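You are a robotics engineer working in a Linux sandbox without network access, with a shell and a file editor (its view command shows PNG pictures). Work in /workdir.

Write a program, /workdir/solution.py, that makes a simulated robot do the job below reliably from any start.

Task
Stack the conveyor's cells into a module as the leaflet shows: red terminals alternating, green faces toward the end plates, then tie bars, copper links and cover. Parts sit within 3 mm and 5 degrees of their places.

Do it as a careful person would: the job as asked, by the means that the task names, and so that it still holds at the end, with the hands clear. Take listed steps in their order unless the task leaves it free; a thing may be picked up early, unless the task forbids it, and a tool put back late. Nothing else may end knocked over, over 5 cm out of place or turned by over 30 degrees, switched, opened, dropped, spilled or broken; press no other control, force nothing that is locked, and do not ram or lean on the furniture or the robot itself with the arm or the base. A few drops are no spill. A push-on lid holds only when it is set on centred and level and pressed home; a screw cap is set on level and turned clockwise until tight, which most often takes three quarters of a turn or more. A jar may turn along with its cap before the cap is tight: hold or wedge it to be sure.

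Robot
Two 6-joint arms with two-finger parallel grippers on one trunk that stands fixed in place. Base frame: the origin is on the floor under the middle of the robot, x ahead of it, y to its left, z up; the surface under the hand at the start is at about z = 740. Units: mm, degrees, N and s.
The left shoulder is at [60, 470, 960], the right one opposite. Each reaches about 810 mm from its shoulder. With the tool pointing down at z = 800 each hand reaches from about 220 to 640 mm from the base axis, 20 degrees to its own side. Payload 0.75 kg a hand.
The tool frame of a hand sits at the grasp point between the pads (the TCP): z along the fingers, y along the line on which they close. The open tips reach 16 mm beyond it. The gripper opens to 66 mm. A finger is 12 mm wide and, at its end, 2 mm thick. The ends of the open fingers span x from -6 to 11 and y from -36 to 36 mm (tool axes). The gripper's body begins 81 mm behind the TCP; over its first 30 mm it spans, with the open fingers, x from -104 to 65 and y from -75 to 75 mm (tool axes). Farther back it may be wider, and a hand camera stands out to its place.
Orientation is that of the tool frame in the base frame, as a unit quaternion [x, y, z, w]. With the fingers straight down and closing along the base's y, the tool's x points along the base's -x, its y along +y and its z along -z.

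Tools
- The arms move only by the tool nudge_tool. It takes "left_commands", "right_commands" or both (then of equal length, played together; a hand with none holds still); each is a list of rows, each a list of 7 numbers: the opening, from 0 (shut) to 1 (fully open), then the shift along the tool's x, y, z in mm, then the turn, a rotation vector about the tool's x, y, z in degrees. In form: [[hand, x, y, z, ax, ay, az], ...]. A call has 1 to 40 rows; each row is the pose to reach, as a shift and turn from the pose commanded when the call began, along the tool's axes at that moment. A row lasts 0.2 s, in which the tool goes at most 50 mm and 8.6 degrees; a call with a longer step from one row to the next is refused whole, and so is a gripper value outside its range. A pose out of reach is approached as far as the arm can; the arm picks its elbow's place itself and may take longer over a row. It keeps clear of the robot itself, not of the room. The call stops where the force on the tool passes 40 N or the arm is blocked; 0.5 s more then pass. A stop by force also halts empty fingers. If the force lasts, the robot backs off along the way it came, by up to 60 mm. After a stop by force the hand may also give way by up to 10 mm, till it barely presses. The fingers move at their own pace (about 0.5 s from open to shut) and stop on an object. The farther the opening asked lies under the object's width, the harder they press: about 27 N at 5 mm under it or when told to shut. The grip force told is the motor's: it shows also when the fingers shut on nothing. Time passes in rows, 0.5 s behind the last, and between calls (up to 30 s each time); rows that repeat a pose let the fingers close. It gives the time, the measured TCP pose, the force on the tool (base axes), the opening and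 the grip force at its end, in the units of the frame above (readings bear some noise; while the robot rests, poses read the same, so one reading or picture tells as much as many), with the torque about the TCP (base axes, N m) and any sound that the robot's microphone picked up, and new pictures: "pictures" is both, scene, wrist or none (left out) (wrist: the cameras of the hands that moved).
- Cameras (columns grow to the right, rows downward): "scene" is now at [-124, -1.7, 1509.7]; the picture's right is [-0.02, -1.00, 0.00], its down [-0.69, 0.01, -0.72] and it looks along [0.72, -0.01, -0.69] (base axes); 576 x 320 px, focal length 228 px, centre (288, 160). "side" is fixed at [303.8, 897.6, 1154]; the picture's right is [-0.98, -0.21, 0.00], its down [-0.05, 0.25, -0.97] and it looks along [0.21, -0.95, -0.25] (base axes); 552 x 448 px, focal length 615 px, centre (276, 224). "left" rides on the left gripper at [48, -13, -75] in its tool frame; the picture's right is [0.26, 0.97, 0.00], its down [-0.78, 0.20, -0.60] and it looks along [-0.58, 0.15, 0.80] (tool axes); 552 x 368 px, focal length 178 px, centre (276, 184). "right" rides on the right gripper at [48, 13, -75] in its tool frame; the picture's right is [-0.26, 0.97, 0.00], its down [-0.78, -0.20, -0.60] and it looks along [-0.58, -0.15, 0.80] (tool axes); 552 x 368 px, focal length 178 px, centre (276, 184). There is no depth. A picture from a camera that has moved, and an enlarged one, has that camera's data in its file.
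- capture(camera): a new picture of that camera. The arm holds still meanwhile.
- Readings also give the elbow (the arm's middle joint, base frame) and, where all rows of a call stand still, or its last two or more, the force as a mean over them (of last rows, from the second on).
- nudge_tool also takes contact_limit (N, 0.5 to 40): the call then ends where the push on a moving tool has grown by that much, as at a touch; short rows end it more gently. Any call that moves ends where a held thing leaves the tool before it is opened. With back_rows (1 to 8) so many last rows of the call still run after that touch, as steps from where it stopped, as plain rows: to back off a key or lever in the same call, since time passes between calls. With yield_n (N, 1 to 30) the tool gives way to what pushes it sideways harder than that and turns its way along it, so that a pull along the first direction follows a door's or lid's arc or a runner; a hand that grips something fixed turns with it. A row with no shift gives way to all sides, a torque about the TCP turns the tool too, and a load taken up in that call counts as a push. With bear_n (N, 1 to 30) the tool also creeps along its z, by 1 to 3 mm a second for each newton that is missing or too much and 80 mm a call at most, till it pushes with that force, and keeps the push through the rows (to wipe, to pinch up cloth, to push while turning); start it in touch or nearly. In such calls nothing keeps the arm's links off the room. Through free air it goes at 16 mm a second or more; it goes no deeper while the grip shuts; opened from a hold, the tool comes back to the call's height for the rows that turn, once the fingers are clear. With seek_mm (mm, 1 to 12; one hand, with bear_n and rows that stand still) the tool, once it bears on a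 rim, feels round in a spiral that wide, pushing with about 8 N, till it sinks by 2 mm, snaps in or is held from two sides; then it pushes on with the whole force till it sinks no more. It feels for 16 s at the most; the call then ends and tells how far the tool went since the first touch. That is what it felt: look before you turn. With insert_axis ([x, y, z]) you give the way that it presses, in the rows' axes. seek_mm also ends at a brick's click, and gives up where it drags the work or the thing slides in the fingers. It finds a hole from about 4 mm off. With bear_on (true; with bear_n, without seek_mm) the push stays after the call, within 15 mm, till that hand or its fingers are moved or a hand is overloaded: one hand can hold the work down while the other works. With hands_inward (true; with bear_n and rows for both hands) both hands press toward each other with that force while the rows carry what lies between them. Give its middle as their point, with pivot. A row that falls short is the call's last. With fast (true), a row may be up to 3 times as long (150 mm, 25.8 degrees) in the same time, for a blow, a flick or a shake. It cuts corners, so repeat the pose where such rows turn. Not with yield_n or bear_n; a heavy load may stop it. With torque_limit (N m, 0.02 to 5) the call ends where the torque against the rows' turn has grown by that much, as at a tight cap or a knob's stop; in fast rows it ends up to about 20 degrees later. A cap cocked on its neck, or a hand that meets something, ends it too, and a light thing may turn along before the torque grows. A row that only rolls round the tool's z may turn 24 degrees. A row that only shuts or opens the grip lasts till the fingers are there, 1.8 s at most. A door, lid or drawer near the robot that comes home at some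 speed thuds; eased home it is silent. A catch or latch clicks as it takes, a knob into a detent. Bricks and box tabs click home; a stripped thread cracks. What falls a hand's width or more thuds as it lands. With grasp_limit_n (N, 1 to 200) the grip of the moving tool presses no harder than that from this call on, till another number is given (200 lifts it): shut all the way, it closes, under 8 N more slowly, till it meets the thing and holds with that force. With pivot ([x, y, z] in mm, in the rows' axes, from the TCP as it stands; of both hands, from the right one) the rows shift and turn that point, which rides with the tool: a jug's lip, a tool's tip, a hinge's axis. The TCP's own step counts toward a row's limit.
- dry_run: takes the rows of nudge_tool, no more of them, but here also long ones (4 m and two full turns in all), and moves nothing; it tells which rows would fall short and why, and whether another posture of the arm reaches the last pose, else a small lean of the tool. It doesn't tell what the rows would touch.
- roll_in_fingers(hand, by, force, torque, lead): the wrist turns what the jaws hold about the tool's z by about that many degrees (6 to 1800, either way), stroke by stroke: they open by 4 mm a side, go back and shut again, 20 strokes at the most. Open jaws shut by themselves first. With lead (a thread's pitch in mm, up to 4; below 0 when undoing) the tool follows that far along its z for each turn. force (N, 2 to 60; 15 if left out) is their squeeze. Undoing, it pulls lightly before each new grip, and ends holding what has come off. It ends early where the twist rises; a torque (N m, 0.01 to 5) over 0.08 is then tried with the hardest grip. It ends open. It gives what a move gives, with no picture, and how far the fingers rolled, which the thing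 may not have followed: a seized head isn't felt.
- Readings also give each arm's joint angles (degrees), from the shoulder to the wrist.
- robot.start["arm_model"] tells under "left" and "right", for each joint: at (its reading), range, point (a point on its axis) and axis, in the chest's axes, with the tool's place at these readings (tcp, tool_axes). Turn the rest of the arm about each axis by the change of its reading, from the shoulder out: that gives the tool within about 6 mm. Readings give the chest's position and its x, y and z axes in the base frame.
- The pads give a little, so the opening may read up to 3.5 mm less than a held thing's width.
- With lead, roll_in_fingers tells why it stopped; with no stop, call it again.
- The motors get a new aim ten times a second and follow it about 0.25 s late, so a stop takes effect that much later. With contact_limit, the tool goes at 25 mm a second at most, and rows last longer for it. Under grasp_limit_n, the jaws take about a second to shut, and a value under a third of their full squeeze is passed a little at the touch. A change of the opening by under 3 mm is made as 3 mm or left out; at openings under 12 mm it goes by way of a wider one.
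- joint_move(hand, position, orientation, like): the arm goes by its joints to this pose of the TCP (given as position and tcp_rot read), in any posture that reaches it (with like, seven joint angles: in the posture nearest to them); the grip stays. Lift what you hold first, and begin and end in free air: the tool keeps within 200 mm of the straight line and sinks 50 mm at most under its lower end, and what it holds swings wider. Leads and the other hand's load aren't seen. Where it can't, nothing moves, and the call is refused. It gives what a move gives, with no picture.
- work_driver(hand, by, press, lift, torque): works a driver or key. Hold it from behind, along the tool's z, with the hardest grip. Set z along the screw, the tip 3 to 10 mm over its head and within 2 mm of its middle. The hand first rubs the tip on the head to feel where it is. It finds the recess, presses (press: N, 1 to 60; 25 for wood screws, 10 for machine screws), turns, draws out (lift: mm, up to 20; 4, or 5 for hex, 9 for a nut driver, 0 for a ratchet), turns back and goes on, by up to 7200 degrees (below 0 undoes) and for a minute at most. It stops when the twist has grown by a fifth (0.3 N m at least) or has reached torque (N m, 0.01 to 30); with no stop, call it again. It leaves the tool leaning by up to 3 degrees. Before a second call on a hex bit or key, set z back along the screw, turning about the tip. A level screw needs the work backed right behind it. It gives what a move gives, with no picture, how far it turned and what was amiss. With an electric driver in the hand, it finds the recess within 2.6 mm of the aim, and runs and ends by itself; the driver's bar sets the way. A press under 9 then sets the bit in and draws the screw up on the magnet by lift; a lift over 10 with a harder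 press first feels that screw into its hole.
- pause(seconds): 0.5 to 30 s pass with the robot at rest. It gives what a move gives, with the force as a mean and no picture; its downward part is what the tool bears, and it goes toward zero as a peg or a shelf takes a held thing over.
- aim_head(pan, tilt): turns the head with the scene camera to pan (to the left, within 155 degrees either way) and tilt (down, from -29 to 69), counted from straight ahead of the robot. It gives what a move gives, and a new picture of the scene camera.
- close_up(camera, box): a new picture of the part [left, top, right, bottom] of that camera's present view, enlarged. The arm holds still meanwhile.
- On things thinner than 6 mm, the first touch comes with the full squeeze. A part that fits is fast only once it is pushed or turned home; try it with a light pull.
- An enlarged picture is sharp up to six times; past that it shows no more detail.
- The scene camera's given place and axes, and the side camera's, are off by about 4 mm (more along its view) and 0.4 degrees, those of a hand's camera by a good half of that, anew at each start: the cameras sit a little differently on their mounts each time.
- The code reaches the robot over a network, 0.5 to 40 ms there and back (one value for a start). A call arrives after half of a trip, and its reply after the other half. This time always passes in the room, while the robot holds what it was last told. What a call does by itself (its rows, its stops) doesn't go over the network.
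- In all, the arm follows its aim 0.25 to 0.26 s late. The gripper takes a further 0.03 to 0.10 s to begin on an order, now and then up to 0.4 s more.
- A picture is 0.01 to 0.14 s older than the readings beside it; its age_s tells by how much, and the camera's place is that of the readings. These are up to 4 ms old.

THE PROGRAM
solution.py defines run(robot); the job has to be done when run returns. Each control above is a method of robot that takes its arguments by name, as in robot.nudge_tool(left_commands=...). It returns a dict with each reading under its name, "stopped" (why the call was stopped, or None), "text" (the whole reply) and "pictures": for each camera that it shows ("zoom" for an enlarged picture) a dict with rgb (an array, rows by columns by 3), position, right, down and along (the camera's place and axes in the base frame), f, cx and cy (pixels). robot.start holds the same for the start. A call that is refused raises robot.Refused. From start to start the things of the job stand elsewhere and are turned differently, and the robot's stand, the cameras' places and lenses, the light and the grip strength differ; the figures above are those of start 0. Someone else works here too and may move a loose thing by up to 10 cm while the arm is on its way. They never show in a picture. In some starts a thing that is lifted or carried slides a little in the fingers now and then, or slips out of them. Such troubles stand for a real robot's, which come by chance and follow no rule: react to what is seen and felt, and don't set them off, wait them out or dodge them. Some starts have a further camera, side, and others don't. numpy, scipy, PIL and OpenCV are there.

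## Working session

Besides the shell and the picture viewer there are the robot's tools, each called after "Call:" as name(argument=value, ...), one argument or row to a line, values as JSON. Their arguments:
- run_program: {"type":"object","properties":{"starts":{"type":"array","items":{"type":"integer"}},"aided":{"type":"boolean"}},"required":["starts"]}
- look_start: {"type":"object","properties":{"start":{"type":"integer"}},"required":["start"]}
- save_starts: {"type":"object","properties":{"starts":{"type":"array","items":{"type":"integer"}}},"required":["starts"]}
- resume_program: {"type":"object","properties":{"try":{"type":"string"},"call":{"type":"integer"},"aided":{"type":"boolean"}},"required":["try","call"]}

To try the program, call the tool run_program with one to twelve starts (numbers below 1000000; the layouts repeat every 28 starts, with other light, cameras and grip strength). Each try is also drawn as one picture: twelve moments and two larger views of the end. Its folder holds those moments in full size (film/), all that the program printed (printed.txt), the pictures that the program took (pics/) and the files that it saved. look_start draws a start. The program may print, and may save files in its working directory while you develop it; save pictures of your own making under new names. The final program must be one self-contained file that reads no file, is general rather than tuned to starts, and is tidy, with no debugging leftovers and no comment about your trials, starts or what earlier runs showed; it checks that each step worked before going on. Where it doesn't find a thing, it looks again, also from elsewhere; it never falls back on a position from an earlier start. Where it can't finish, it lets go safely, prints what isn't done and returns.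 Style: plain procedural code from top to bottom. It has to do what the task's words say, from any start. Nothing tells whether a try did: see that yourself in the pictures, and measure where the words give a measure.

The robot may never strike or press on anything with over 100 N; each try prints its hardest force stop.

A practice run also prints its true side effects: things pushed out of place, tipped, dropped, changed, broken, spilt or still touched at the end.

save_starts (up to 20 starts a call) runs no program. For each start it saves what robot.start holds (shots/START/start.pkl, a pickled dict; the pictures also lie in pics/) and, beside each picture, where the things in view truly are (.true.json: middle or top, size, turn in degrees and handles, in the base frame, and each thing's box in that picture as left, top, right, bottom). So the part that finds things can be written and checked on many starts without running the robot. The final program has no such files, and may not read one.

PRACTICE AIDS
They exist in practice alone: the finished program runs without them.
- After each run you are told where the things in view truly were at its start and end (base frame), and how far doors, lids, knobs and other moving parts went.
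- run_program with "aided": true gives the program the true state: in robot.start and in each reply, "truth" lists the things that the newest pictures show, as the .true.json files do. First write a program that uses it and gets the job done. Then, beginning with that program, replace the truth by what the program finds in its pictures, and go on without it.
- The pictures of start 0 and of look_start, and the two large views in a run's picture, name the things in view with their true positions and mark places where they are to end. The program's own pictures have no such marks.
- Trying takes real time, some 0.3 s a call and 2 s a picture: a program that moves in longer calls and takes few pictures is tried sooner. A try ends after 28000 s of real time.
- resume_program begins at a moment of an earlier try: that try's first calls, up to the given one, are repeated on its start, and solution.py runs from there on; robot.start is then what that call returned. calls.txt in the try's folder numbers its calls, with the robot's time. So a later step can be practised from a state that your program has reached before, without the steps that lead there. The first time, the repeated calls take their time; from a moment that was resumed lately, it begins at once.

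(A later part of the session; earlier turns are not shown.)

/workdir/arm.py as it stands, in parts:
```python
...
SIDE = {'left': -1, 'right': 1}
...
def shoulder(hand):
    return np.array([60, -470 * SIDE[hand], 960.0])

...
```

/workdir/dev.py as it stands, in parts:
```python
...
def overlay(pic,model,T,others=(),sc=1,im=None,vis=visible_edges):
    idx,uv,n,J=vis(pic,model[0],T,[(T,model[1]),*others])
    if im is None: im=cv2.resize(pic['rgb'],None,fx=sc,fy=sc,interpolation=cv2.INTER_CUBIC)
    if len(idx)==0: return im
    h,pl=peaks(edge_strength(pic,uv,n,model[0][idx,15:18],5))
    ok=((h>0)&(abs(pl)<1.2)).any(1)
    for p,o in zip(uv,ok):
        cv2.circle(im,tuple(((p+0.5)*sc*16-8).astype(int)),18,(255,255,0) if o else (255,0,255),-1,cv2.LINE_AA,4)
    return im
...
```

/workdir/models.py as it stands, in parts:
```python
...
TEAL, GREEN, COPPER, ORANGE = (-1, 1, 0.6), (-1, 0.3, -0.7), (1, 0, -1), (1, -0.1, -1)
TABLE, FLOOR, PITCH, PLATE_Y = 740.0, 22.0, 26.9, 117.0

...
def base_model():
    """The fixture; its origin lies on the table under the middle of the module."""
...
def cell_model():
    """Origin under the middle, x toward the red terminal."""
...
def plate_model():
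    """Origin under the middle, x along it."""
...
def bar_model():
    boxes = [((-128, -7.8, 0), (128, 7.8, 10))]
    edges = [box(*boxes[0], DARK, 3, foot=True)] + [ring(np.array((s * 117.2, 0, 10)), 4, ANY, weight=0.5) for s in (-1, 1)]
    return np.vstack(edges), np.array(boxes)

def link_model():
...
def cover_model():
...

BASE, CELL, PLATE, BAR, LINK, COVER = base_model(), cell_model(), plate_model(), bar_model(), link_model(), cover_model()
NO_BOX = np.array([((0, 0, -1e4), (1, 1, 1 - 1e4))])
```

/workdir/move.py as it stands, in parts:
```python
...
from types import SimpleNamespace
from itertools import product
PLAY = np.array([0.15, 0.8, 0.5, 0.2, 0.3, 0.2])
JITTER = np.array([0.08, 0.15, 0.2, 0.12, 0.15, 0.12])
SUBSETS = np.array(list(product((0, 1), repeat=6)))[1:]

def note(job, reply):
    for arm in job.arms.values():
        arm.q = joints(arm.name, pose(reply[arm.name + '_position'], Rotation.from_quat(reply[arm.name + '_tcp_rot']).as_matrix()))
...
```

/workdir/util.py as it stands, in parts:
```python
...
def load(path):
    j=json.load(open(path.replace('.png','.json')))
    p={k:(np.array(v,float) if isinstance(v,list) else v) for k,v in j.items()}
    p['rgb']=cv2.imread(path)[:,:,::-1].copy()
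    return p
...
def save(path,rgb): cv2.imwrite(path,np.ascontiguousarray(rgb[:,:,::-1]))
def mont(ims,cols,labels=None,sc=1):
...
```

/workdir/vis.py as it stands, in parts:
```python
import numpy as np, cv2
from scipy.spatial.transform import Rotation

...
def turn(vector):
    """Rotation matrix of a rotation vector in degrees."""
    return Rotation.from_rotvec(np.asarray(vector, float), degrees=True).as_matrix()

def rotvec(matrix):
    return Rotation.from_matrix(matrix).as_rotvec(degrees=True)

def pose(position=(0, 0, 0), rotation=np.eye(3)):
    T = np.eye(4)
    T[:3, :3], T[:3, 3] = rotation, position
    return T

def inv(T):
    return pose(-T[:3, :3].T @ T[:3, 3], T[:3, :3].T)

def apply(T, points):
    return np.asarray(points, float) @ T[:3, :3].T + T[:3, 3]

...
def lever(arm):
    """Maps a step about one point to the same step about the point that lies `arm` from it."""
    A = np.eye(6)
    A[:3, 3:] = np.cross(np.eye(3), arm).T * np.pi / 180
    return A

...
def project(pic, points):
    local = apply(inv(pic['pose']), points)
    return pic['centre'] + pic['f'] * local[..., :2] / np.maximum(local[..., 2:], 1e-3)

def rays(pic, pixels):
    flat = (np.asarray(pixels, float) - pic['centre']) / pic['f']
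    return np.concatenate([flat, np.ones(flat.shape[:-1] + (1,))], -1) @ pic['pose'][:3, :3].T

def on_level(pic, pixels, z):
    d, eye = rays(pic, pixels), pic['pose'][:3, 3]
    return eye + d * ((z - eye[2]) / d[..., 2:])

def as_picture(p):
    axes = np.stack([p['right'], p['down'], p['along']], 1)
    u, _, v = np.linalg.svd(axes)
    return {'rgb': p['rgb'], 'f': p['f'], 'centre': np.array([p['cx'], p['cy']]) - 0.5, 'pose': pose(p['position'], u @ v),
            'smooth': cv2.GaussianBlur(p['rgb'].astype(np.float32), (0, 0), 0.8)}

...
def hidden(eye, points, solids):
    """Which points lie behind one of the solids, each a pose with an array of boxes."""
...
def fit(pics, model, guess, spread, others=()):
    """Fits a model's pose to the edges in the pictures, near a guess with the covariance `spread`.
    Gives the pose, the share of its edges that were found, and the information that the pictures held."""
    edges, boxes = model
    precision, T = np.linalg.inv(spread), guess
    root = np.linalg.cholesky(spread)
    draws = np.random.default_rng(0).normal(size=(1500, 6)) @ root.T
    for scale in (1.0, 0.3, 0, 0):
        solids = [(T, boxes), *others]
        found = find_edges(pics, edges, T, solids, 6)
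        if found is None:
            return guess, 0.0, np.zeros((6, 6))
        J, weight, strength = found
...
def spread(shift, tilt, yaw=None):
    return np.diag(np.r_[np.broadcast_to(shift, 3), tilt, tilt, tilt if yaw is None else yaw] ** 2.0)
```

View /workdir/tmp/f.png

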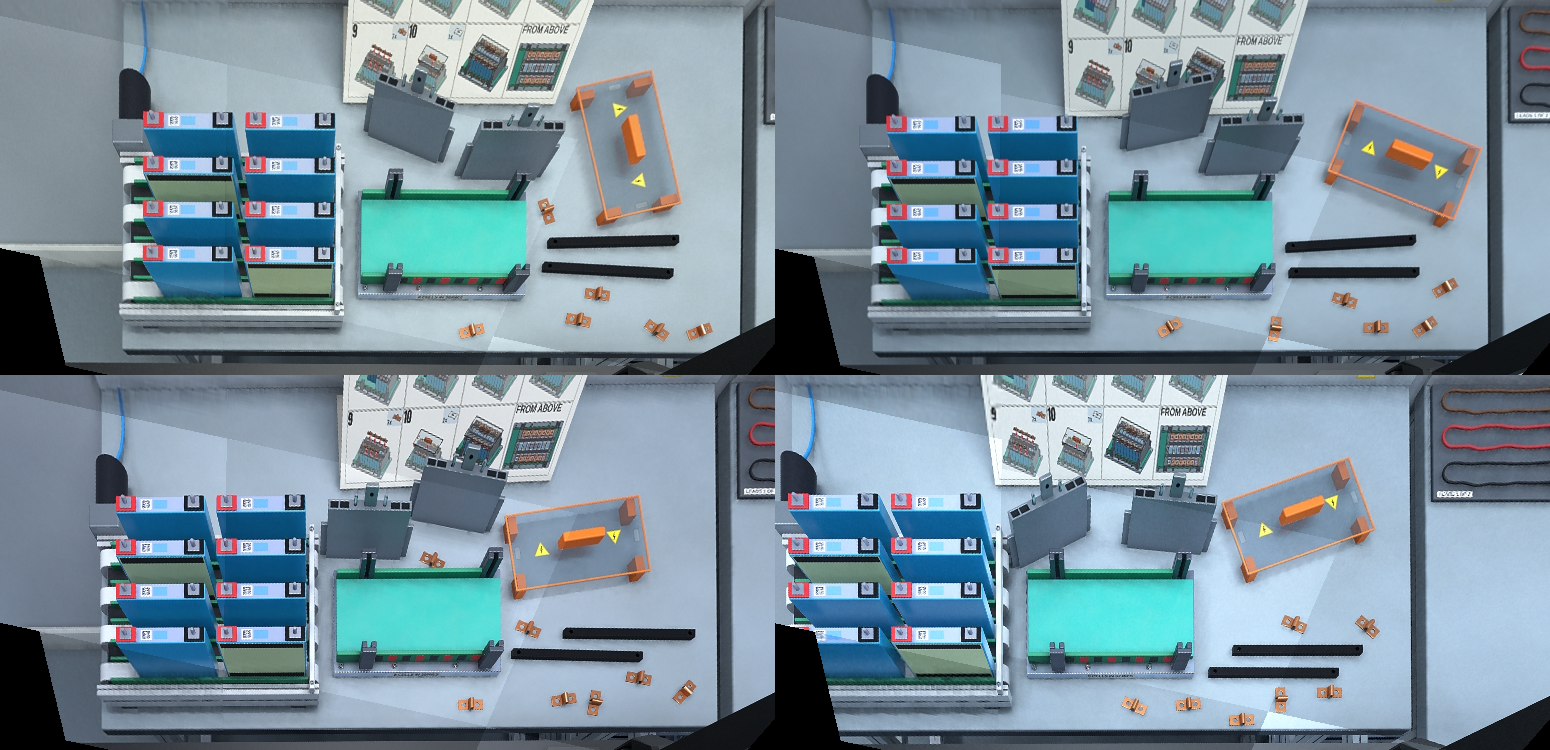

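```bash
cd /workdir && cat > tmp/t.py <<'E'
import sys; sys.path.insert(0,'.')
from arm import *
import json
for s in range(28):
    th=json.load(open(f'shots/{s}/pics/000_scene.true.json'))['things']
    out=''
    if s==0: print(th[0])
    for t in th:
        if 'plate' in t['name']:
            c=np.array(t['centre'],float); a=[v for k,v in t.items() if 'turn' in k or 'yaw' in k][0]; g=np.r_[c[:2],855]
            R=turn(a*Z); res=[]
            for ax in (R[:,0],R[:,1]):
                best=(99,'')
                for h in SIDE:
                    for l in np.arange(-70,71,2.5):
                        w=g+200*turn(ax*l)@Z
                        if np.linalg.norm(w-shoulder(h))<590 and abs(l)<best[0]: best=(abs(l),h[0])
                res.append('%2.0f%s'%best)
            out+=' (%4.0f,%5.0f,%4.0f) flat %-3s edge %-3s |'%(c[0],c[1],a,*res)
    print('%2d'%s,out)
E
python3 tmp/t.py
```

```text
{'name': 'green-faced short cell', 'centre': [333.0, 117.0, 842.0], 'size': [26.0, 148.0, 104.0], 'yaw': -180.0, 'tilt': 0, 'foot_top_z': [790.0, 894.0], 'box': [227, 195, 273, 217]}
 0  ( 663, -214, -12) flat 42r edge 28r | ( 608, -101,   0) flat 50r edge 30r |
 1  ( 655, -165,   0) flat 99  edge 30r | ( 590,  -58,   5) flat 99  edge 32r |
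 2  ( 598, -389,   0) flat  0r edge  0r | ( 656, -202, -22) flat 30r edge 32r |
 3  ( 610, -333,   2) flat  0r edge  0r | ( 672, -174,  12) flat 99  edge 30r |
 4  ( 664, -132,   8) flat 99  edge 35r | ( 643,   83,  -4) flat 99  edge 42l |
 5  ( 661, -292, -11) flat 32r edge 15r | ( 598, -120,  -2) flat 35r edge 22r |
 6  ( 667, -129,   0) flat 99  edge 40r | ( 601,  -31,  12) flat 99  edge 40r |
 7  ( 613, -184,  -6) flat 22r edge 15r | ( 611,   41,  27) flat 40l edge 60r |
 8  ( 637, -251, -14) flat 20r edge 12r | ( 648,  -44,  10) flat 99  edge 52r |
 9  ( 651, -258,   2) flat 99  edge 15r | ( 618,  -31,   0) flat 99  edge 58r |
10  ( 657, -187,   9) flat 99  edge 25r | ( 595,  -35,  -7) flat 50r edge 55r |
11  ( 637, -291, -25) flat 10r edge 10r | ( 621,  -85,  27) flat 99  edge 30r |
12  ( 661, -400,  17) flat 99  edge  8r | ( 668, -153, -16) flat 52r edge 48r |
13  ( 655,  -98,   8) flat 99  edge 40r | ( 634,  103,  -2) flat 99  edge 35l |
14  ( 677, -246,  -8) flat 99  edge 25r | ( 602,  -70,  10) flat 99  edge 30r |
15  ( 644, -226, -24) flat 22r edge 22r | ( 636,  -20, -16) flat 99  edge 99  |
16  ( 712, -277,   0) flat 99  edge 30r | ( 653, -136,   5) flat 99  edge 32r |
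17  ( 647, -233,   1) flat 99  edge 18r | ( 620,  -32,   3) flat 99  edge 52r |
18  ( 661, -238, -13) flat 38r edge 22r | ( 597,  -85,   6) flat 99  edge 28r |
19  ( 697, -340,  -7) flat 99  edge 22r | ( 703, -131, -21) flat 99  edge 99  |
20  ( 594, -326,  -8) flat  0r edge  0r | ( 678, -221,  20) flat 99  edge 25r |
21  ( 672, -150,  -3) flat 99  edge 40r | ( 625,    3,   3) flat 99  edge 99  |
22  ( 645, -329,  -5) flat 20r edge  8r | ( 666, -142,  18) flat 99  edge 32r |
23  ( 658, -234,   7) flat 99  edge 20r | ( 619,  -42, -12) flat 55r edge 99  |
24  ( 658, -207, -10) flat 45r edge 25r | ( 650,  -21, -16) flat 99  edge 99  |
25  ( 612, -302,  10) flat  0r edge  0r | ( 614,  -61, -11) flat 48r edge 58r |
26  ( 714, -287,   9) flat 99  edge 30r | ( 683,  -90,  -7) flat 99  edge 99  |
27  ( 708, -285,   0) flat 99  edge 30r | ( 669,  -73,  11) flat 99  edge 50r |
```

```bash
cd /workdir
cat > tmp/t.py <<'E'
import sys; sys.path.insert(0,'.')
from dev import *
import json
def white(im):
    px=im[::4,::4].reshape(-1,3); px=px[(np.ptp(px,axis=1)<.3*px.max(1))&(px.max(1)>60)]
    return np.median(px[px.sum(1)>=np.median(px.sum(1))],0)
R={}
for s in range(12):
    th=json.load(open(f'shots/{s}/pics/000_scene.true.json'))['things']
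    for f in sorted(glob.glob(f'runs/005_start{s}/pics/*zoom.png')):
        p=as_picture(load(f)); w=white(p['smooth'])
        if p['f']<500: continue
        def samp(name,P):
            u,v=project(p,np.array(P,float))
            if 8<u<568 and 8<v<312: R.setdefault(name,[]).append(np.median(p['smooth'][int(v)-4:int(v)+5,int(u)-4:int(u)+5].reshape(-1,3),0)/w)
        c0=np.array(th[0]['centre'])
        for t in th:
            c=np.array(t['centre'],float)
            if 'green' in t['name']: samp('green',c+[-13,0,15])
            elif 'cell' in t['name']: samp('blue',c+[-13,0,15])
            if 'plate' in t['name']: samp('plate',c+[-9,0,0])
        samp('teal',[c0[0]+122,c0[1]-308,762]); samp('table',[c0[0]+250,c0[1]-800,740]); R.setdefault('w',[]).append(w)
for k,v in R.items(): print(k,len(v),*np.percentile(v,[5,50,95],axis=0))
ims=[]
for s in (1,4,6,8,9,11):
    p=load(f'runs/005_start{s}/pics/005_zoom.png' if s in(1,4) else f'runs/005_start{s}/pics/006_zoom.png' if s in (6,8) else f'runs/005_start{s}/pics/007_zoom.png'); ims.append(p['rgb'])
save('tmp/f.png',mont(ims,2))
E
python3 tmp/t.py
```

```text
green 27 [0.16 0.17 0.2 ] [0.71 0.77 0.59] [0.92 0.97 0.73]
blue 71 [0.05 0.4  0.57] [0.07 0.53 0.72] [0.29 0.6  0.86]
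w 84 [85.11 93.7  97.67] [143.73 162.45 173.47] [196.66 213.56 226.98]
plate 34 [0.35 0.41 0.45] [0.41 0.47 0.5 ] [0.48 0.52 0.55]
teal 12 [0.4  1.02 0.9 ] [0.43 1.07 0.95] [0.47 1.11 0.98]
table 13 [0.68 0.71 0.74] [0.96 0.94 0.93] [1.06 1.01 1.  ]
```

View /workdir/tmp/f.png

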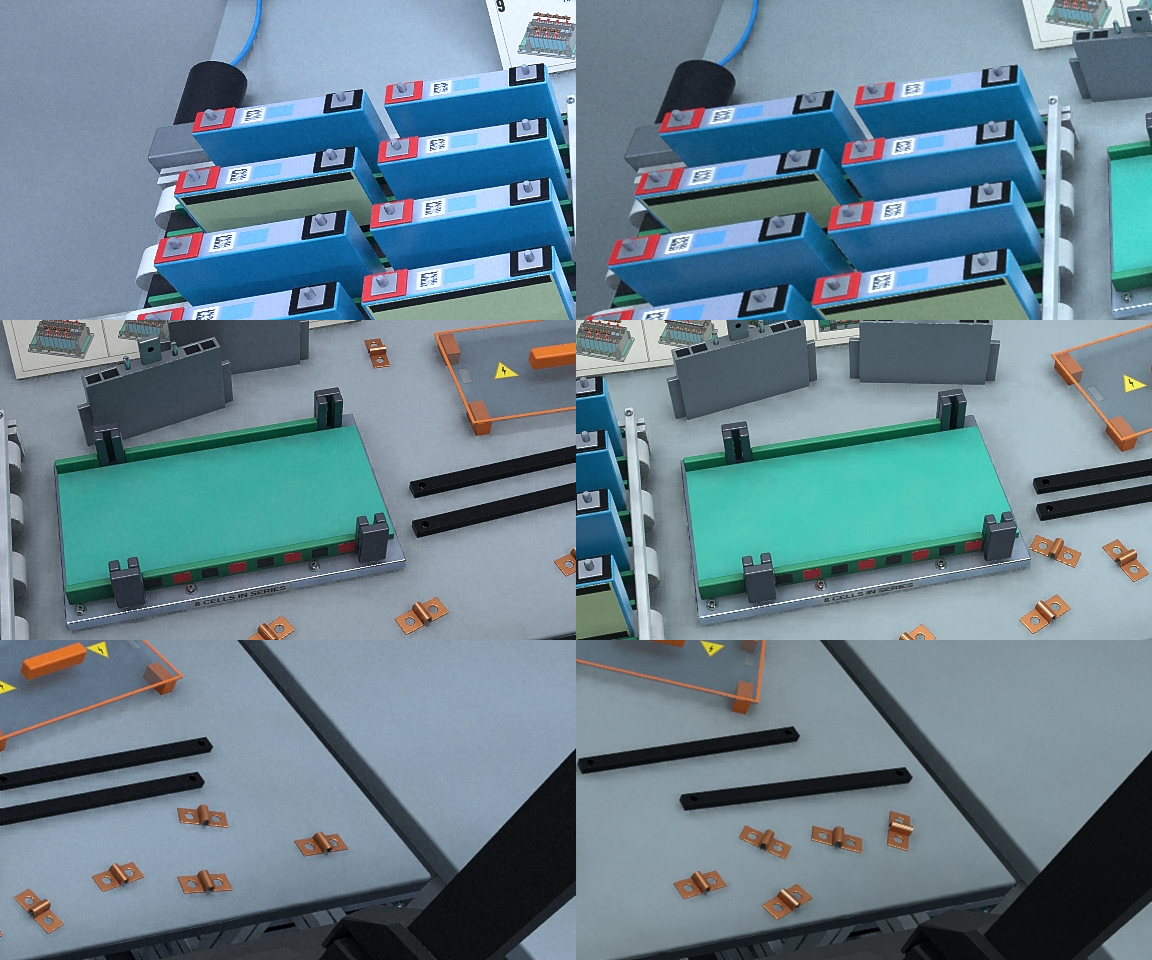

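```bash
cd /workdir && python3 - <<'E'
s=open('models.py').read()
s=s[:s.index('BASE, CELL, PLATE')]
s+='''def marks(colour, weight, xs, ys, zs):
    """Points of a part that show a colour, or with a negative weight must not show it."""
    points = list(product(xs, ys, zs))
    return [(*point, COLOURS.index(colour), weight / len(points)) for point in points]

def kind(name, model, yaws, *groups):
    """A kind of part. The first of its marks is the one that a search starts from."""
    return SimpleNamespace(name=name, edges=model[0], boxes=model[1], yaws=yaws, marks=np.vstack(groups))

BASE = kind('base', base_model(), np.arange(-30, 31, 3),
            marks('teal', 1, (0, -50, 66), (15, -136, -60, 90, 166), [FLOOR]),
            marks('teal', -1, (0, -50, 66), (-154, 186), [FLOOR]), marks('teal', -1, (-88, 100), (-60, 15, 90), [FLOOR]))
CELL = kind('cell', cell_model(), np.arange(0, 360, 5),
            marks('red', 0.5, (69, 43), (0, -9, 9), [93.5]), marks('dark', 0.5, (-69, -43), (0, -9, 9), [93.5]),
            marks('dark', -1, (-30, -15, 0), (-6, 6), [91.2]), marks('red', -1, (30, 0, -30), [0], [91.2]))
PLATE = kind('end plate', plate_model(), np.arange(0, 360, 4),
             marks('dark', 0.5, (63, 45, -45, -63), [0], [92]), marks('grey', 0.5, (-64, -32, 0, 32, 64), [0], (15, 45, 75)),
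             marks('dark', -1, (-15, 15), [0], (80, 92)), marks('grey', -0.3, (-84, 84), [0], (80, 100)))
BAR = kind('tie bar', bar_model(), np.arange(0, 180, 2.5),
           marks('dark', 1, (0, -122, -90, -60, -30, 30, 60, 90, 122), [0], [7]),
           marks('dark', -1, (-100, -50, 0, 50, 100), (-17, 17), [5]), marks('dark', -1, (-138, 138), [0], [5]))
LINK = kind('copper link', link_model(), np.arange(0, 180, 10),
            marks('copper', 0.2, (0, -6, 6), (0, -6, 6), [3]), marks('copper', 0.8, (-21, -11, 11, 21), (-7, 7), [1.6]),
            marks('copper', -1, (-19, 19), (-16, 16), [1.6]), marks('copper', -1, (-31, 31), (-5, 5), [1.6]))
COVER = kind('cover', cover_model(), np.arange(0, 180, 4),
             marks('copper', 0.6, (0, -34, -17, 17, 34), [0], [36]), marks('copper', 0.4, (-118, 118), (-58, 58), [12]),
             marks('copper', -1, (-56, 56), [0], [30]), marks('copper', -1, (-25, 25), (-35, 35), [24]))
'''
s=s.replace("TABLE, FLOOR","COLOURS = ['red', 'copper', 'teal', 'dark', 'grey', 'olive']\nTABLE, FLOOR")
open('models.py','w').write(s)
s=open('vis.py').read()
s=s.replace("import numpy as np, cv2\nfrom scipy.spatial.transform import Rotation","from itertools import product\nfrom types import SimpleNamespace\n\nimport cv2\nimport numpy as np\nfrom scipy.optimize import least_squares\nfrom scipy.spatial.transform import Rotation")
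s=s.replace("    edges, boxes = model\n","    edges, boxes = model.edges, model.boxes\n")
open('vis.py','w').write(s)
s=open('dev.py').read()
s=s.replace("model[0]","model.edges").replace("model[1]","model.boxes")
open('dev.py','w').write(s)
E
cat > see.py <<'E'
from models import *

def colour_maps(pic):
    """How well each pixel shows each of COLOURS, with the table taken as white."""
    if 'maps' not in pic:
        some = pic['smooth'][::4, ::4].reshape(-1, 3)
        some = some[(np.ptp(some, axis=1) < 0.3 * some.max(1)) & (some.max(1) > 60)]
        white = np.median(some[some.sum(1) >= np.median(some.sum(1))], 0) if len(some) > 50 else np.full(3, 180.0)
        r, g, b = np.moveaxis(pic['smooth'] / white, 2, 0)
        top = np.maximum.reduce([r, g, b]) + 0.05

        def above(value, level, soft=0.1):
            return np.clip((value - level) / soft + 0.5, 0, 1)
        warm, pale = (g - b) / top, 1 - above((top - 0.05 - np.minimum.reduce([r, g, b])) / top, 0.3)
        pic['maps'] = np.stack([above((r - g) / top, 0.3) * (1 - above(warm, 0.12)),
                                above((r - b) / top, 0.24) * above(warm, 0.06, 0.06) * above((r - g) / top, 0.08),
                                above((g - r) / top, 0.3) * above(b / g.clip(0.1), 0.75) * above(warm, -0.03),
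                                1 - above(top, 0.36, 0.12), above(top, 0.33) * (1 - above(top, 0.72, 0.2)) * pale,
                                above(warm, 0.08) * above(r / g.clip(0.1), 0.65)], 2)
        if 'mask' in pic:
            pic['maps'][pic['mask']] = 0
    return pic['maps']

def colour_at(pics, points, colour):
    """The strength of a colour at points in space, by the picture that shows it best."""
    best = 0
    for pic in pics:
        maps, uv = colour_maps(pic), np.rint(project(pic, points)).astype(int)
        inside = ((uv >= 0) & (uv < maps.shape[1::-1])).all(-1)
        best = np.maximum(best, inside * maps[uv[..., 1] * inside, uv[..., 0] * inside, colour])
    return best

def doubt(pic, T):
    """Covariance of where a thing at T appears, from that of the camera's pose."""
    A = lever(T[:3, 3] - pic['pose'][:3, 3])
    return A @ pic['doubt'] @ A.T

def candidates(pics, kind, level, area, count):
    """Upright poses on a level, within an area (lowest and highest corner), at which the kind's marks show best."""
    anchor, seeds = kind.marks[0, :3], []
    for pic in pics:
        rows, columns = np.nonzero(colour_maps(pic)[..., int(kind.marks[0, 3])] > 0.5)
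        pixels = np.c_[columns, rows]
        seeds.append(on_level(pic, pixels[rays(pic, pixels)[:, 2] < -0.2], level + anchor[2]))
    seeds = np.vstack(seeds)
    seeds = seeds[((seeds[:, :2] > area[0]) & (seeds[:, :2] < area[1])).all(1)]
    seeds = seeds[np.unique(np.rint(seeds[:, :2] / 4) @ [1, 1000], return_index=True)[1]]
    found = []
    for yaw in kind.yaws:
        R = turn(yaw * Z)
        score = colour_at(pics, seeds[:, None] + (kind.marks[:, :3] - anchor) @ R.T, kind.marks[:, 3].astype(int)) @ kind.marks[:, 4]
        found.append(np.c_[score, seeds - R @ anchor, np.full(len(seeds), yaw)][score > 0.35])
    found, best = np.vstack(found), []
    while len(found) and len(best) < count:
        top = found[found[:, 0].argmax()]
        best.append((top[0], pose(top[1:4], turn(top[4] * Z))))
        found = found[(np.linalg.norm(found[:, 1:3] - top[1:3], axis=1) > 14) | (np.abs(np.sin(np.radians(found[:, 4] - top[4]))) > 0.4)]
    return best

def solids(things):
    return [(thing.pose, thing.kind.boxes) for thing in things]

def same(kind, A, B):
    """Whether two poses of a kind overlap too much to be two things."""
    return (np.abs(apply(inv(A), B[:3, 3])[:2]) < np.maximum(kind.edges[:, :2].max(0) * [1.2, 1.5], 14)).all()

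def detect(pics, kind, level, area, count, known=()):
    """Up to `count` new things of a kind that the pictures show, the surest first."""
    results, others = [], solids(known)
    for score, guess in candidates(pics, kind, level, area, 2 * count + 4):
        if any(thing.kind is kind and same(kind, thing.pose, guess) for thing in known):
            continue
        T, share, information = fit(pics, kind, guess, doubt(pics[0], guess) + spread((4, 4, 0.5), 0.1, 1.5 * (kind.yaws[1] - kind.yaws[0]) ** 0.7), others)
        if share > 0.4:
            results.append(SimpleNamespace(kind=kind, pose=T, information=information, merit=score * share, score=score, share=share))
    things = []
    for thing in sorted(results, key=lambda thing: -thing.merit):
        if thing.merit > 0.25 and not any(same(kind, other.pose, thing.pose) for other in things):
            things.append(thing)
    return things[:count]
E
cat > tmp/t.py <<'E'
import sys; sys.path.insert(0,'.')
from dev import *
from see import *
import json,time
for s in map(int,sys.argv[1:]):
    th=json.load(open(f'shots/{s}/pics/000_scene.true.json'))['things']
    pics=[as_picture(load(f)) for f in sorted(glob.glob(f'runs/005_start{s}/pics/*zoom.png'))]
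    for p in pics: p['doubt']=spread(5,.4)
    pics=pics[:-1]; t0=time.time()
    base=detect(pics,BASE,740,((200,-700),(800,400)),1)[0]; corr=pose(np.r_[base.pose[:2,3],740],turn(rotvec(base.pose[:3,:3])*Z))@inv(base.pose)
    for p in pics: p['pose']=corr@p['pose']; p['doubt']=spread(1,.1)
    base.pose=corr@base.pose; known=[base]; b=base.pose[:2,3]; c0=np.array(th[0]['centre'])
    print(s,'base %.2f %.2f'%(base.score,base.share),b-c0[:2],rotvec(base.pose[:3,:3]),'%.1fs'%(time.time()-t0))
    for k,n,lv,name in((CELL,8,790,'cell'),(PLATE,2,740,'plate'),(COVER,1,740,'cover'),(BAR,2,740,'bar'),(LINK,7,740,'link')):
        t0=time.time(); f=detect(pics,k,lv,(b-[260,620],b+[340,620]),n+1,known); known+=f[:n]
        tr=np.array([t['centre'] for t in th if name in t['name']]); E=[]
        for t in f[:n]:
            if len(tr):
                d=t.pose[:2,3]-tr[:,:2]; d=d[np.linalg.norm(d,axis=1).argmin()]
                if np.linalg.norm(d)<20: E.append(np.r_[d,t.pose[2,3]-lv])
        print('  ',name,' '.join('%.2f/%.2f'%(t.score,t.share) for t in f),'|',len(E),*((np.mean(E,0),np.std(E,0)) if E else ()),'%.1fs'%(time.time()-t0))
E
python3 tmp/t.py 0 2 3 5
```

```text
0 base 1.00 0.82 [ 128.09 -306.31] [-0.   -0.   -0.03] 1.6s
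   cell 1.00/0.81 1.00/0.72 0.93/0.76 1.00/0.70 0.98/0.68 1.00/0.62 1.00/0.62 0.95/0.62 | 8 [ 5.83 -0.19 -2.13] [0.61 0.48 0.45] 1.3s
   plate 1.00/0.87 0.85/0.94 0.69/0.46 | 2 [ 7.39  0.56 -1.08] [0.42 0.3  0.  ] 4.2s
   cover 1.00/0.92 | 0 1.8s
   bar 1.00/0.98 1.00/0.97 0.88/0.52 | 2 [ 8.12  0.71 -2.9 ] [0.09 0.11 0.07] 3.1s
   link 1.00/0.99 1.00/0.98 1.00/0.98 1.00/0.98 1.00/0.97 1.00/0.96 1.00/0.96 1.00/0.63 | 4 [ 6.27  3.03 -0.44] [0.39 0.71 0.25] 1.4s
2 base 1.00 0.81 [ 120.73 -309.7 ] [ 0.   -0.   -0.37] 1.6s
   cell 0.99/0.78 0.99/0.70 0.99/0.68 1.00/0.67 1.00/0.65 0.90/0.66 0.83/0.70 0.97/0.59 | 8 [ 0.45 -3.15 -1.83] [0.87 0.38 0.54] 1.5s
   plate 1.00/0.93 0.97/0.94 0.68/0.44 | 2 [ 0.89 -3.8  -1.83] [0.9  0.09 0.17] 4.0s
   cover 1.00/0.90 | 0 1.6s
   bar 1.00/0.96 1.00/0.96 0.87/0.50 | 2 [-0.91 -2.82 -2.76] [0.12 0.3  0.22] 3.2s
   link 1.00/0.97 1.00/0.97 1.00/0.97 0.99/0.97 1.00/0.96 1.00/0.96 0.98/0.83 1.00/0.80 | 4 [-2.56 -0.21 -0.72] [0.97 0.43 0.27] 1.4s
3 base 1.00 0.81 [ 123.04 -306.32] [0.   0.   0.18] 1.5s
   cell 1.00/0.76 0.95/0.78 1.00/0.70 0.90/0.77 0.96/0.67 1.00/0.64 1.00/0.63 0.77/0.68 | 8 [-0.45 -0.19 -1.93] [0.56 0.57 0.34] 1.5s
   plate 0.98/0.92 0.92/0.94 | 2 [ 2.27  1.15 -1.39] [0.02 0.2  0.06] 3.8s
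   cover 1.00/0.88 | 0 1.8s
   bar 1.00/0.95 1.00/0.95 0.91/0.73 | 2 [ 4.11  0.24 -3.23] [0.05 0.09 0.06] 2.9s
   link 1.00/0.98 1.00/0.98 1.00/0.97 1.00/0.97 1.00/0.96 1.00/0.96 0.80/0.71 0.68/0.84 | 4 [ 2.52  2.2  -0.4 ] [0.15 0.4  0.45] 1.4s
5 base 1.00 0.79 [ 118.99 -312.46] [ 0.   -0.    0.13] 1.5s
   cell 1.00/0.78 0.98/0.78 1.00/0.75 1.00/0.71 1.00/0.67 1.00/0.67 1.00/0.66 0.85/0.68 | 8 [-4.34 -6.06 -2.04] [0.41 0.47 0.35] 1.5s
   plate 0.90/0.92 0.85/0.93 0.76/0.41 | 2 [-2.06 -4.91 -1.12] [0.94 0.27 0.11] 4.0s
   cover 1.00/0.91 | 0 1.8s
   bar 1.00/0.98 1.00/0.98 0.98/0.69 | 2 [-0.06 -5.28 -2.41] [0.08 0.37 0.23] 3.1s
   link 1.00/0.99 1.00/0.97 1.00/0.97 1.00/0.96 1.00/0.96 1.00/0.96 1.00/0.84 0.84/0.98 | 3 [-1.67 -3.78 -0.22] [0.18 0.77 0.28] 1.4s
```

```bash
cd /workdir && python3 - <<'E'
s=open('see.py').read()
s=s.replace('''def candidates(pics, kind, level, area, count):''','''def candidates(pics, kind, level, area, count, others):''')
s=s.replace('''    found = []
    for yaw in kind.yaws:''','''    seeds = seeds[~hidden(pics[0]['pose'][:3, 3], seeds, [(T, boxes + [[-2], [2]]) for T, boxes in others])]
    found = []
    for yaw in kind.yaws:''')
s=s.replace("2 * count + 4):","2 * count + 4, others):")
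open('see.py','w').write(s)
s=open('tmp/t.py').read()
s=s[:s.index("        print('  ',name")]+"        print('  ',name,'min %.2f/%.2f'%(min(t.score for t in f[:n]),min(t.share for t in f[:n])),len(f[:n]),[('%.2f/%.2f'%(t.score,t.share),t.pose[:2,3].round()) for i,t in enumerate(f) if i>=n or (k is LINK and t.merit<.9)])\n"
s=s.replace("    print(s,'base","    print(s,b.round(),end='');(s,'base")
open('tmp/t.py','w').write(s)
E
python3 tmp/t.py 0 1 2 3 4 5 6 7 8 9 10 11 | sed 's/array//g' | awk '/^[0-9]/{printf "\n"}{printf "%s",$0}'
```

```text
0 [ 461. -189.]   cell min 0.93/0.62 8 []   plate min 0.85/0.87 2 [('0.69/0.46', ([ 629., -207.]))]   cover min 1.00/0.92 1 []   bar min 1.00/0.97 2 [('0.88/0.52', ([ 514., -780.]))]   link min 1.00/0.96 7 []
1 [ 439. -139.]   cell min 0.65/0.56 8 []   plate min 0.85/0.91 2 [('0.69/0.50', ([612., -51.]))]   cover min 1.00/0.92 1 []   bar min 1.00/0.97 2 [('0.94/0.66', ([ 220., -583.]))]   link min 1.00/0.97 7 []
2 [ 454. -293.]   cell min 0.83/0.59 8 []   plate min 0.97/0.93 2 [('0.68/0.44', ([ 360., -408.]))]   cover min 1.00/0.90 1 []   bar min 1.00/0.96 2 [('0.87/0.50', ([ 233., -483.]))]   link min 0.99/0.96 6 []
3 [ 456. -239.]   cell min 0.77/0.63 8 []   plate min 0.92/0.92 2 []   cover min 1.00/0.88 1 []   bar min 1.00/0.95 2 [('0.91/0.73', ([ 638., -827.]))]   link min 1.00/0.96 6 []
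4 [458. -41.]   cell min 0.58/0.61 8 []   plate min 0.97/0.92 2 []   cover min 1.00/0.87 1 []   bar min 1.00/0.95 2 [('0.84/0.61', ([ 351., -634.]))]   link min 0.96/0.96 7 []
5 [ 452. -245.]   cell min 0.85/0.66 8 []   plate min 0.85/0.92 2 [('0.76/0.41', ([ 194., -612.]))]   cover min 1.00/0.91 1 []   bar min 1.00/0.98 2 [('0.98/0.69', ([ 576., -834.]))]   link min 0.84/0.96 7 [('0.84/0.98', ([ 580., -265.]))]
6 [457. -88.]   cell min 0.67/0.64 8 []   plate min 0.80/0.88 2 [('0.75/0.51', ([ 638., -129.]))]   cover min 1.00/0.92 1 []   bar min 1.00/0.97 2 [('0.96/0.60', ([ 555., -680.]))]   link min 1.00/0.96 7 []
7 [446. -84.]   cell min 0.94/0.62 7 []   plate min 1.00/0.92 2 []   cover min 1.00/0.91 1 []   bar min 1.00/0.97 2 [('0.84/0.73', ([ 228., -544.]))]   link min 0.98/0.96 7 []
8 [ 457. -138.]   cell min 0.88/0.55 8 []   plate min 0.91/0.93 2 []   cover min 1.00/0.91 1 []   bar min 1.00/0.96 2 [('0.80/0.57', ([ 237., -517.]))]   link min 1.00/0.96 7 []
9 [ 458. -187.]   cell min 0.95/0.61 8 []   plate min 0.98/0.91 2 [('0.69/0.57', ([ 642., -253.]))]   cover min 1.00/0.91 1 []   bar min 1.00/0.95 2 [('0.93/0.62', ([ 674., -776.]))]   link min 1.00/0.96 7 []
10 [ 452. -144.]   cell min 0.75/0.59 8 [('0.58/0.46', ([305., 162.]))]   plate min 0.85/0.91 2 [('0.72/0.49', ([ 678., -204.]))]   cover min 1.00/0.89 1 []   bar min 1.00/0.96 2 [('0.81/0.58', ([ 232., -489.]))]   link min 0.98/0.96 7 []
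11 [ 456. -194.]   cell min 0.90/0.59 8 []   plate min 0.96/0.92 2 []   cover min 1.00/0.90 1 []   bar min 1.00/0.94 2 [('0.90/0.51', ([ 236., -519.]))]   link min 1.00/0.96 7 []
```

```bash
cd /workdir && cat > tmp/t2.py <<'E'
import sys; sys.path.insert(0,'.')
from dev import *
M={'left':[],'right':[]}; F=[]; P=[]
for s in range(28):
    st=pickle.load(open(f'shots/{s}/start.pkl','rb'))
    for h in M:
        T=pose(st[h+'_position'],Rotation.from_quat(st[h+'_tcp_rot']).as_matrix()); p=as_picture(st['pictures'][h]); m=inv(T)@p['pose']; M[h].append(np.r_[m[:3,3],rotvec(m[:3,:3]),p['f'],p['rgb'].shape[:2]])
    p=st['pictures']['scene']; F.append(np.r_[p['f'],p['position'],p['rgb'].shape[:2],st['chest position'],'side' in st['pictures']]); P.append(np.r_[st['left_position'],st['right_position']])
for h in M: print(h,np.mean(M[h],0),np.std(M[h],0))
print(np.min(F,0),np.max(F,0),np.mean(F,0)[-1]); print(np.min(P,0),np.max(P,0)); print(st.keys())
E
python3 tmp/t2.py
```

```text
left [ 47.6  -12.66 -74.68 -31.14 -23.94  72.42 178.   368.   552.  ] [0.2  0.26 0.12 0.08 0.06 0.06 0.   0.   0.  ]
right [ 47.51  12.57 -74.85 -25.66 -33.34 100.82 178.   368.   552.  ] [0.52 0.52 0.18 0.07 0.07 0.08 0.   0.   0.  ]
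[ 193.3 -140.4  -30.  1491.5  320.   576.    -0.1   -0.2  959.8    1. ] [ 263.8 -122.8   10.1 1515.3  320.   576.     0.2    0.2  960.2    1. ] 1.0
[ 268.9  -24.8  965.2  300.9 -443.2  997. ] [ 401.2  588.  1070.4  466.4 -157.9 1098.9]
dict_keys(['stopped', 'text', 'time_s', 'left_position', 'left_tcp_rot', 'left_force', 'left_ft_torque', 'left_finger_gap', 'left_finger_force', 'left_joint angles', 'left_elbow', 'right_position', 'right_tcp_rot', 'right_force', 'right_ft_torque', 'right_finger_gap', 'right_finger_force', 'right_joint angles', 'right_elbow', 'chest position', 'chest axes', 'head pan, tilt', 'pictures', 'arm_model'])
```

```bash
cd /workdir && cat > tmp/t2.py <<'E'
import sys; sys.path.insert(0,'.')
from dev import *
for s in (0,2,3,16):
    L,_=pickle.load(open(f'runs/009_start{s}/log.pkl','rb'))
    for h in ('left','right'):
      for tg in ('cal','rev'):
        M=[]
        for tag,hand,r,p in L:
            if hand==h and tag==tg:
                T=pose(r[h+'_position'],Rotation.from_quat(r[h+'_tcp_rot']).as_matrix()); m=inv(T)@as_picture(p)['pose']; M.append(np.r_[m[:3,3],rotvec(m[:3,:3])])
        print(s,h,tg,np.mean(M,0),np.std(M,0))
E
python3 tmp/t2.py
```

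```text
0 left cal [ 47.7  -12.48 -74.78 -31.15 -23.9   72.44] [0.25 0.21 0.14 0.11 0.07 0.05]
0 left rev [ 47.7  -12.55 -74.75 -31.08 -23.85  72.45] [0.18 0.28 0.15 0.05 0.08 0.06]
0 right cal [ 47.87  12.99 -74.89 -25.75 -33.33 100.83] [0.43 0.37 0.16 0.12 0.11 0.05]
0 right rev [ 48.09  12.64 -74.96 -25.69 -33.29 100.87] [0.33 0.44 0.14 0.14 0.08 0.03]
2 left cal [ 47.78 -12.66 -74.65 -31.15 -23.94  72.48] [0.2  0.29 0.15 0.06 0.04 0.04]
2 left rev [ 47.79 -12.38 -74.72 -31.17 -23.95  72.49] [0.17 0.15 0.13 0.04 0.05 0.05]
2 right cal [ 48.1   12.58 -74.82 -25.7  -33.34 100.83] [0.31 0.44 0.19 0.08 0.05 0.05]
2 right rev [ 47.94  12.3  -74.86 -25.66 -33.36 100.84] [0.39 0.64 0.2  0.06 0.07 0.04]
3 left cal [ 47.62 -12.71 -74.66 -31.12 -23.99  72.49] [0.18 0.16 0.11 0.06 0.06 0.04]
3 left rev [ 47.5  -12.75 -74.71 -31.14 -24.02  72.48] [0.2  0.21 0.16 0.05 0.06 0.06]
3 right cal [ 47.31  12.5  -74.78 -25.64 -33.37 100.87] [0.32 0.53 0.22 0.06 0.07 0.06]
3 right rev [ 47.44  12.8  -74.81 -25.64 -33.39 100.86] [0.22 0.51 0.25 0.06 0.05 0.04]
16 left cal [ 47.68 -12.76 -74.62 -31.15 -23.98  72.42] [0.23 0.17 0.16 0.08 0.04 0.04]
16 left rev [ 47.8  -12.9  -74.71 -31.15 -23.99  72.41] [0.24 0.15 0.18 0.04 0.02 0.04]
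16 right cal [ 47.35  12.32 -74.85 -25.67 -33.37 100.76] [0.35 0.49 0.22 0.06 0.06 0.05]
16 right rev [ 47.35  12.46 -74.72 -25.71 -33.36 100.78] [0.34 0.49 0.22 0.05 0.05 0.04]
```

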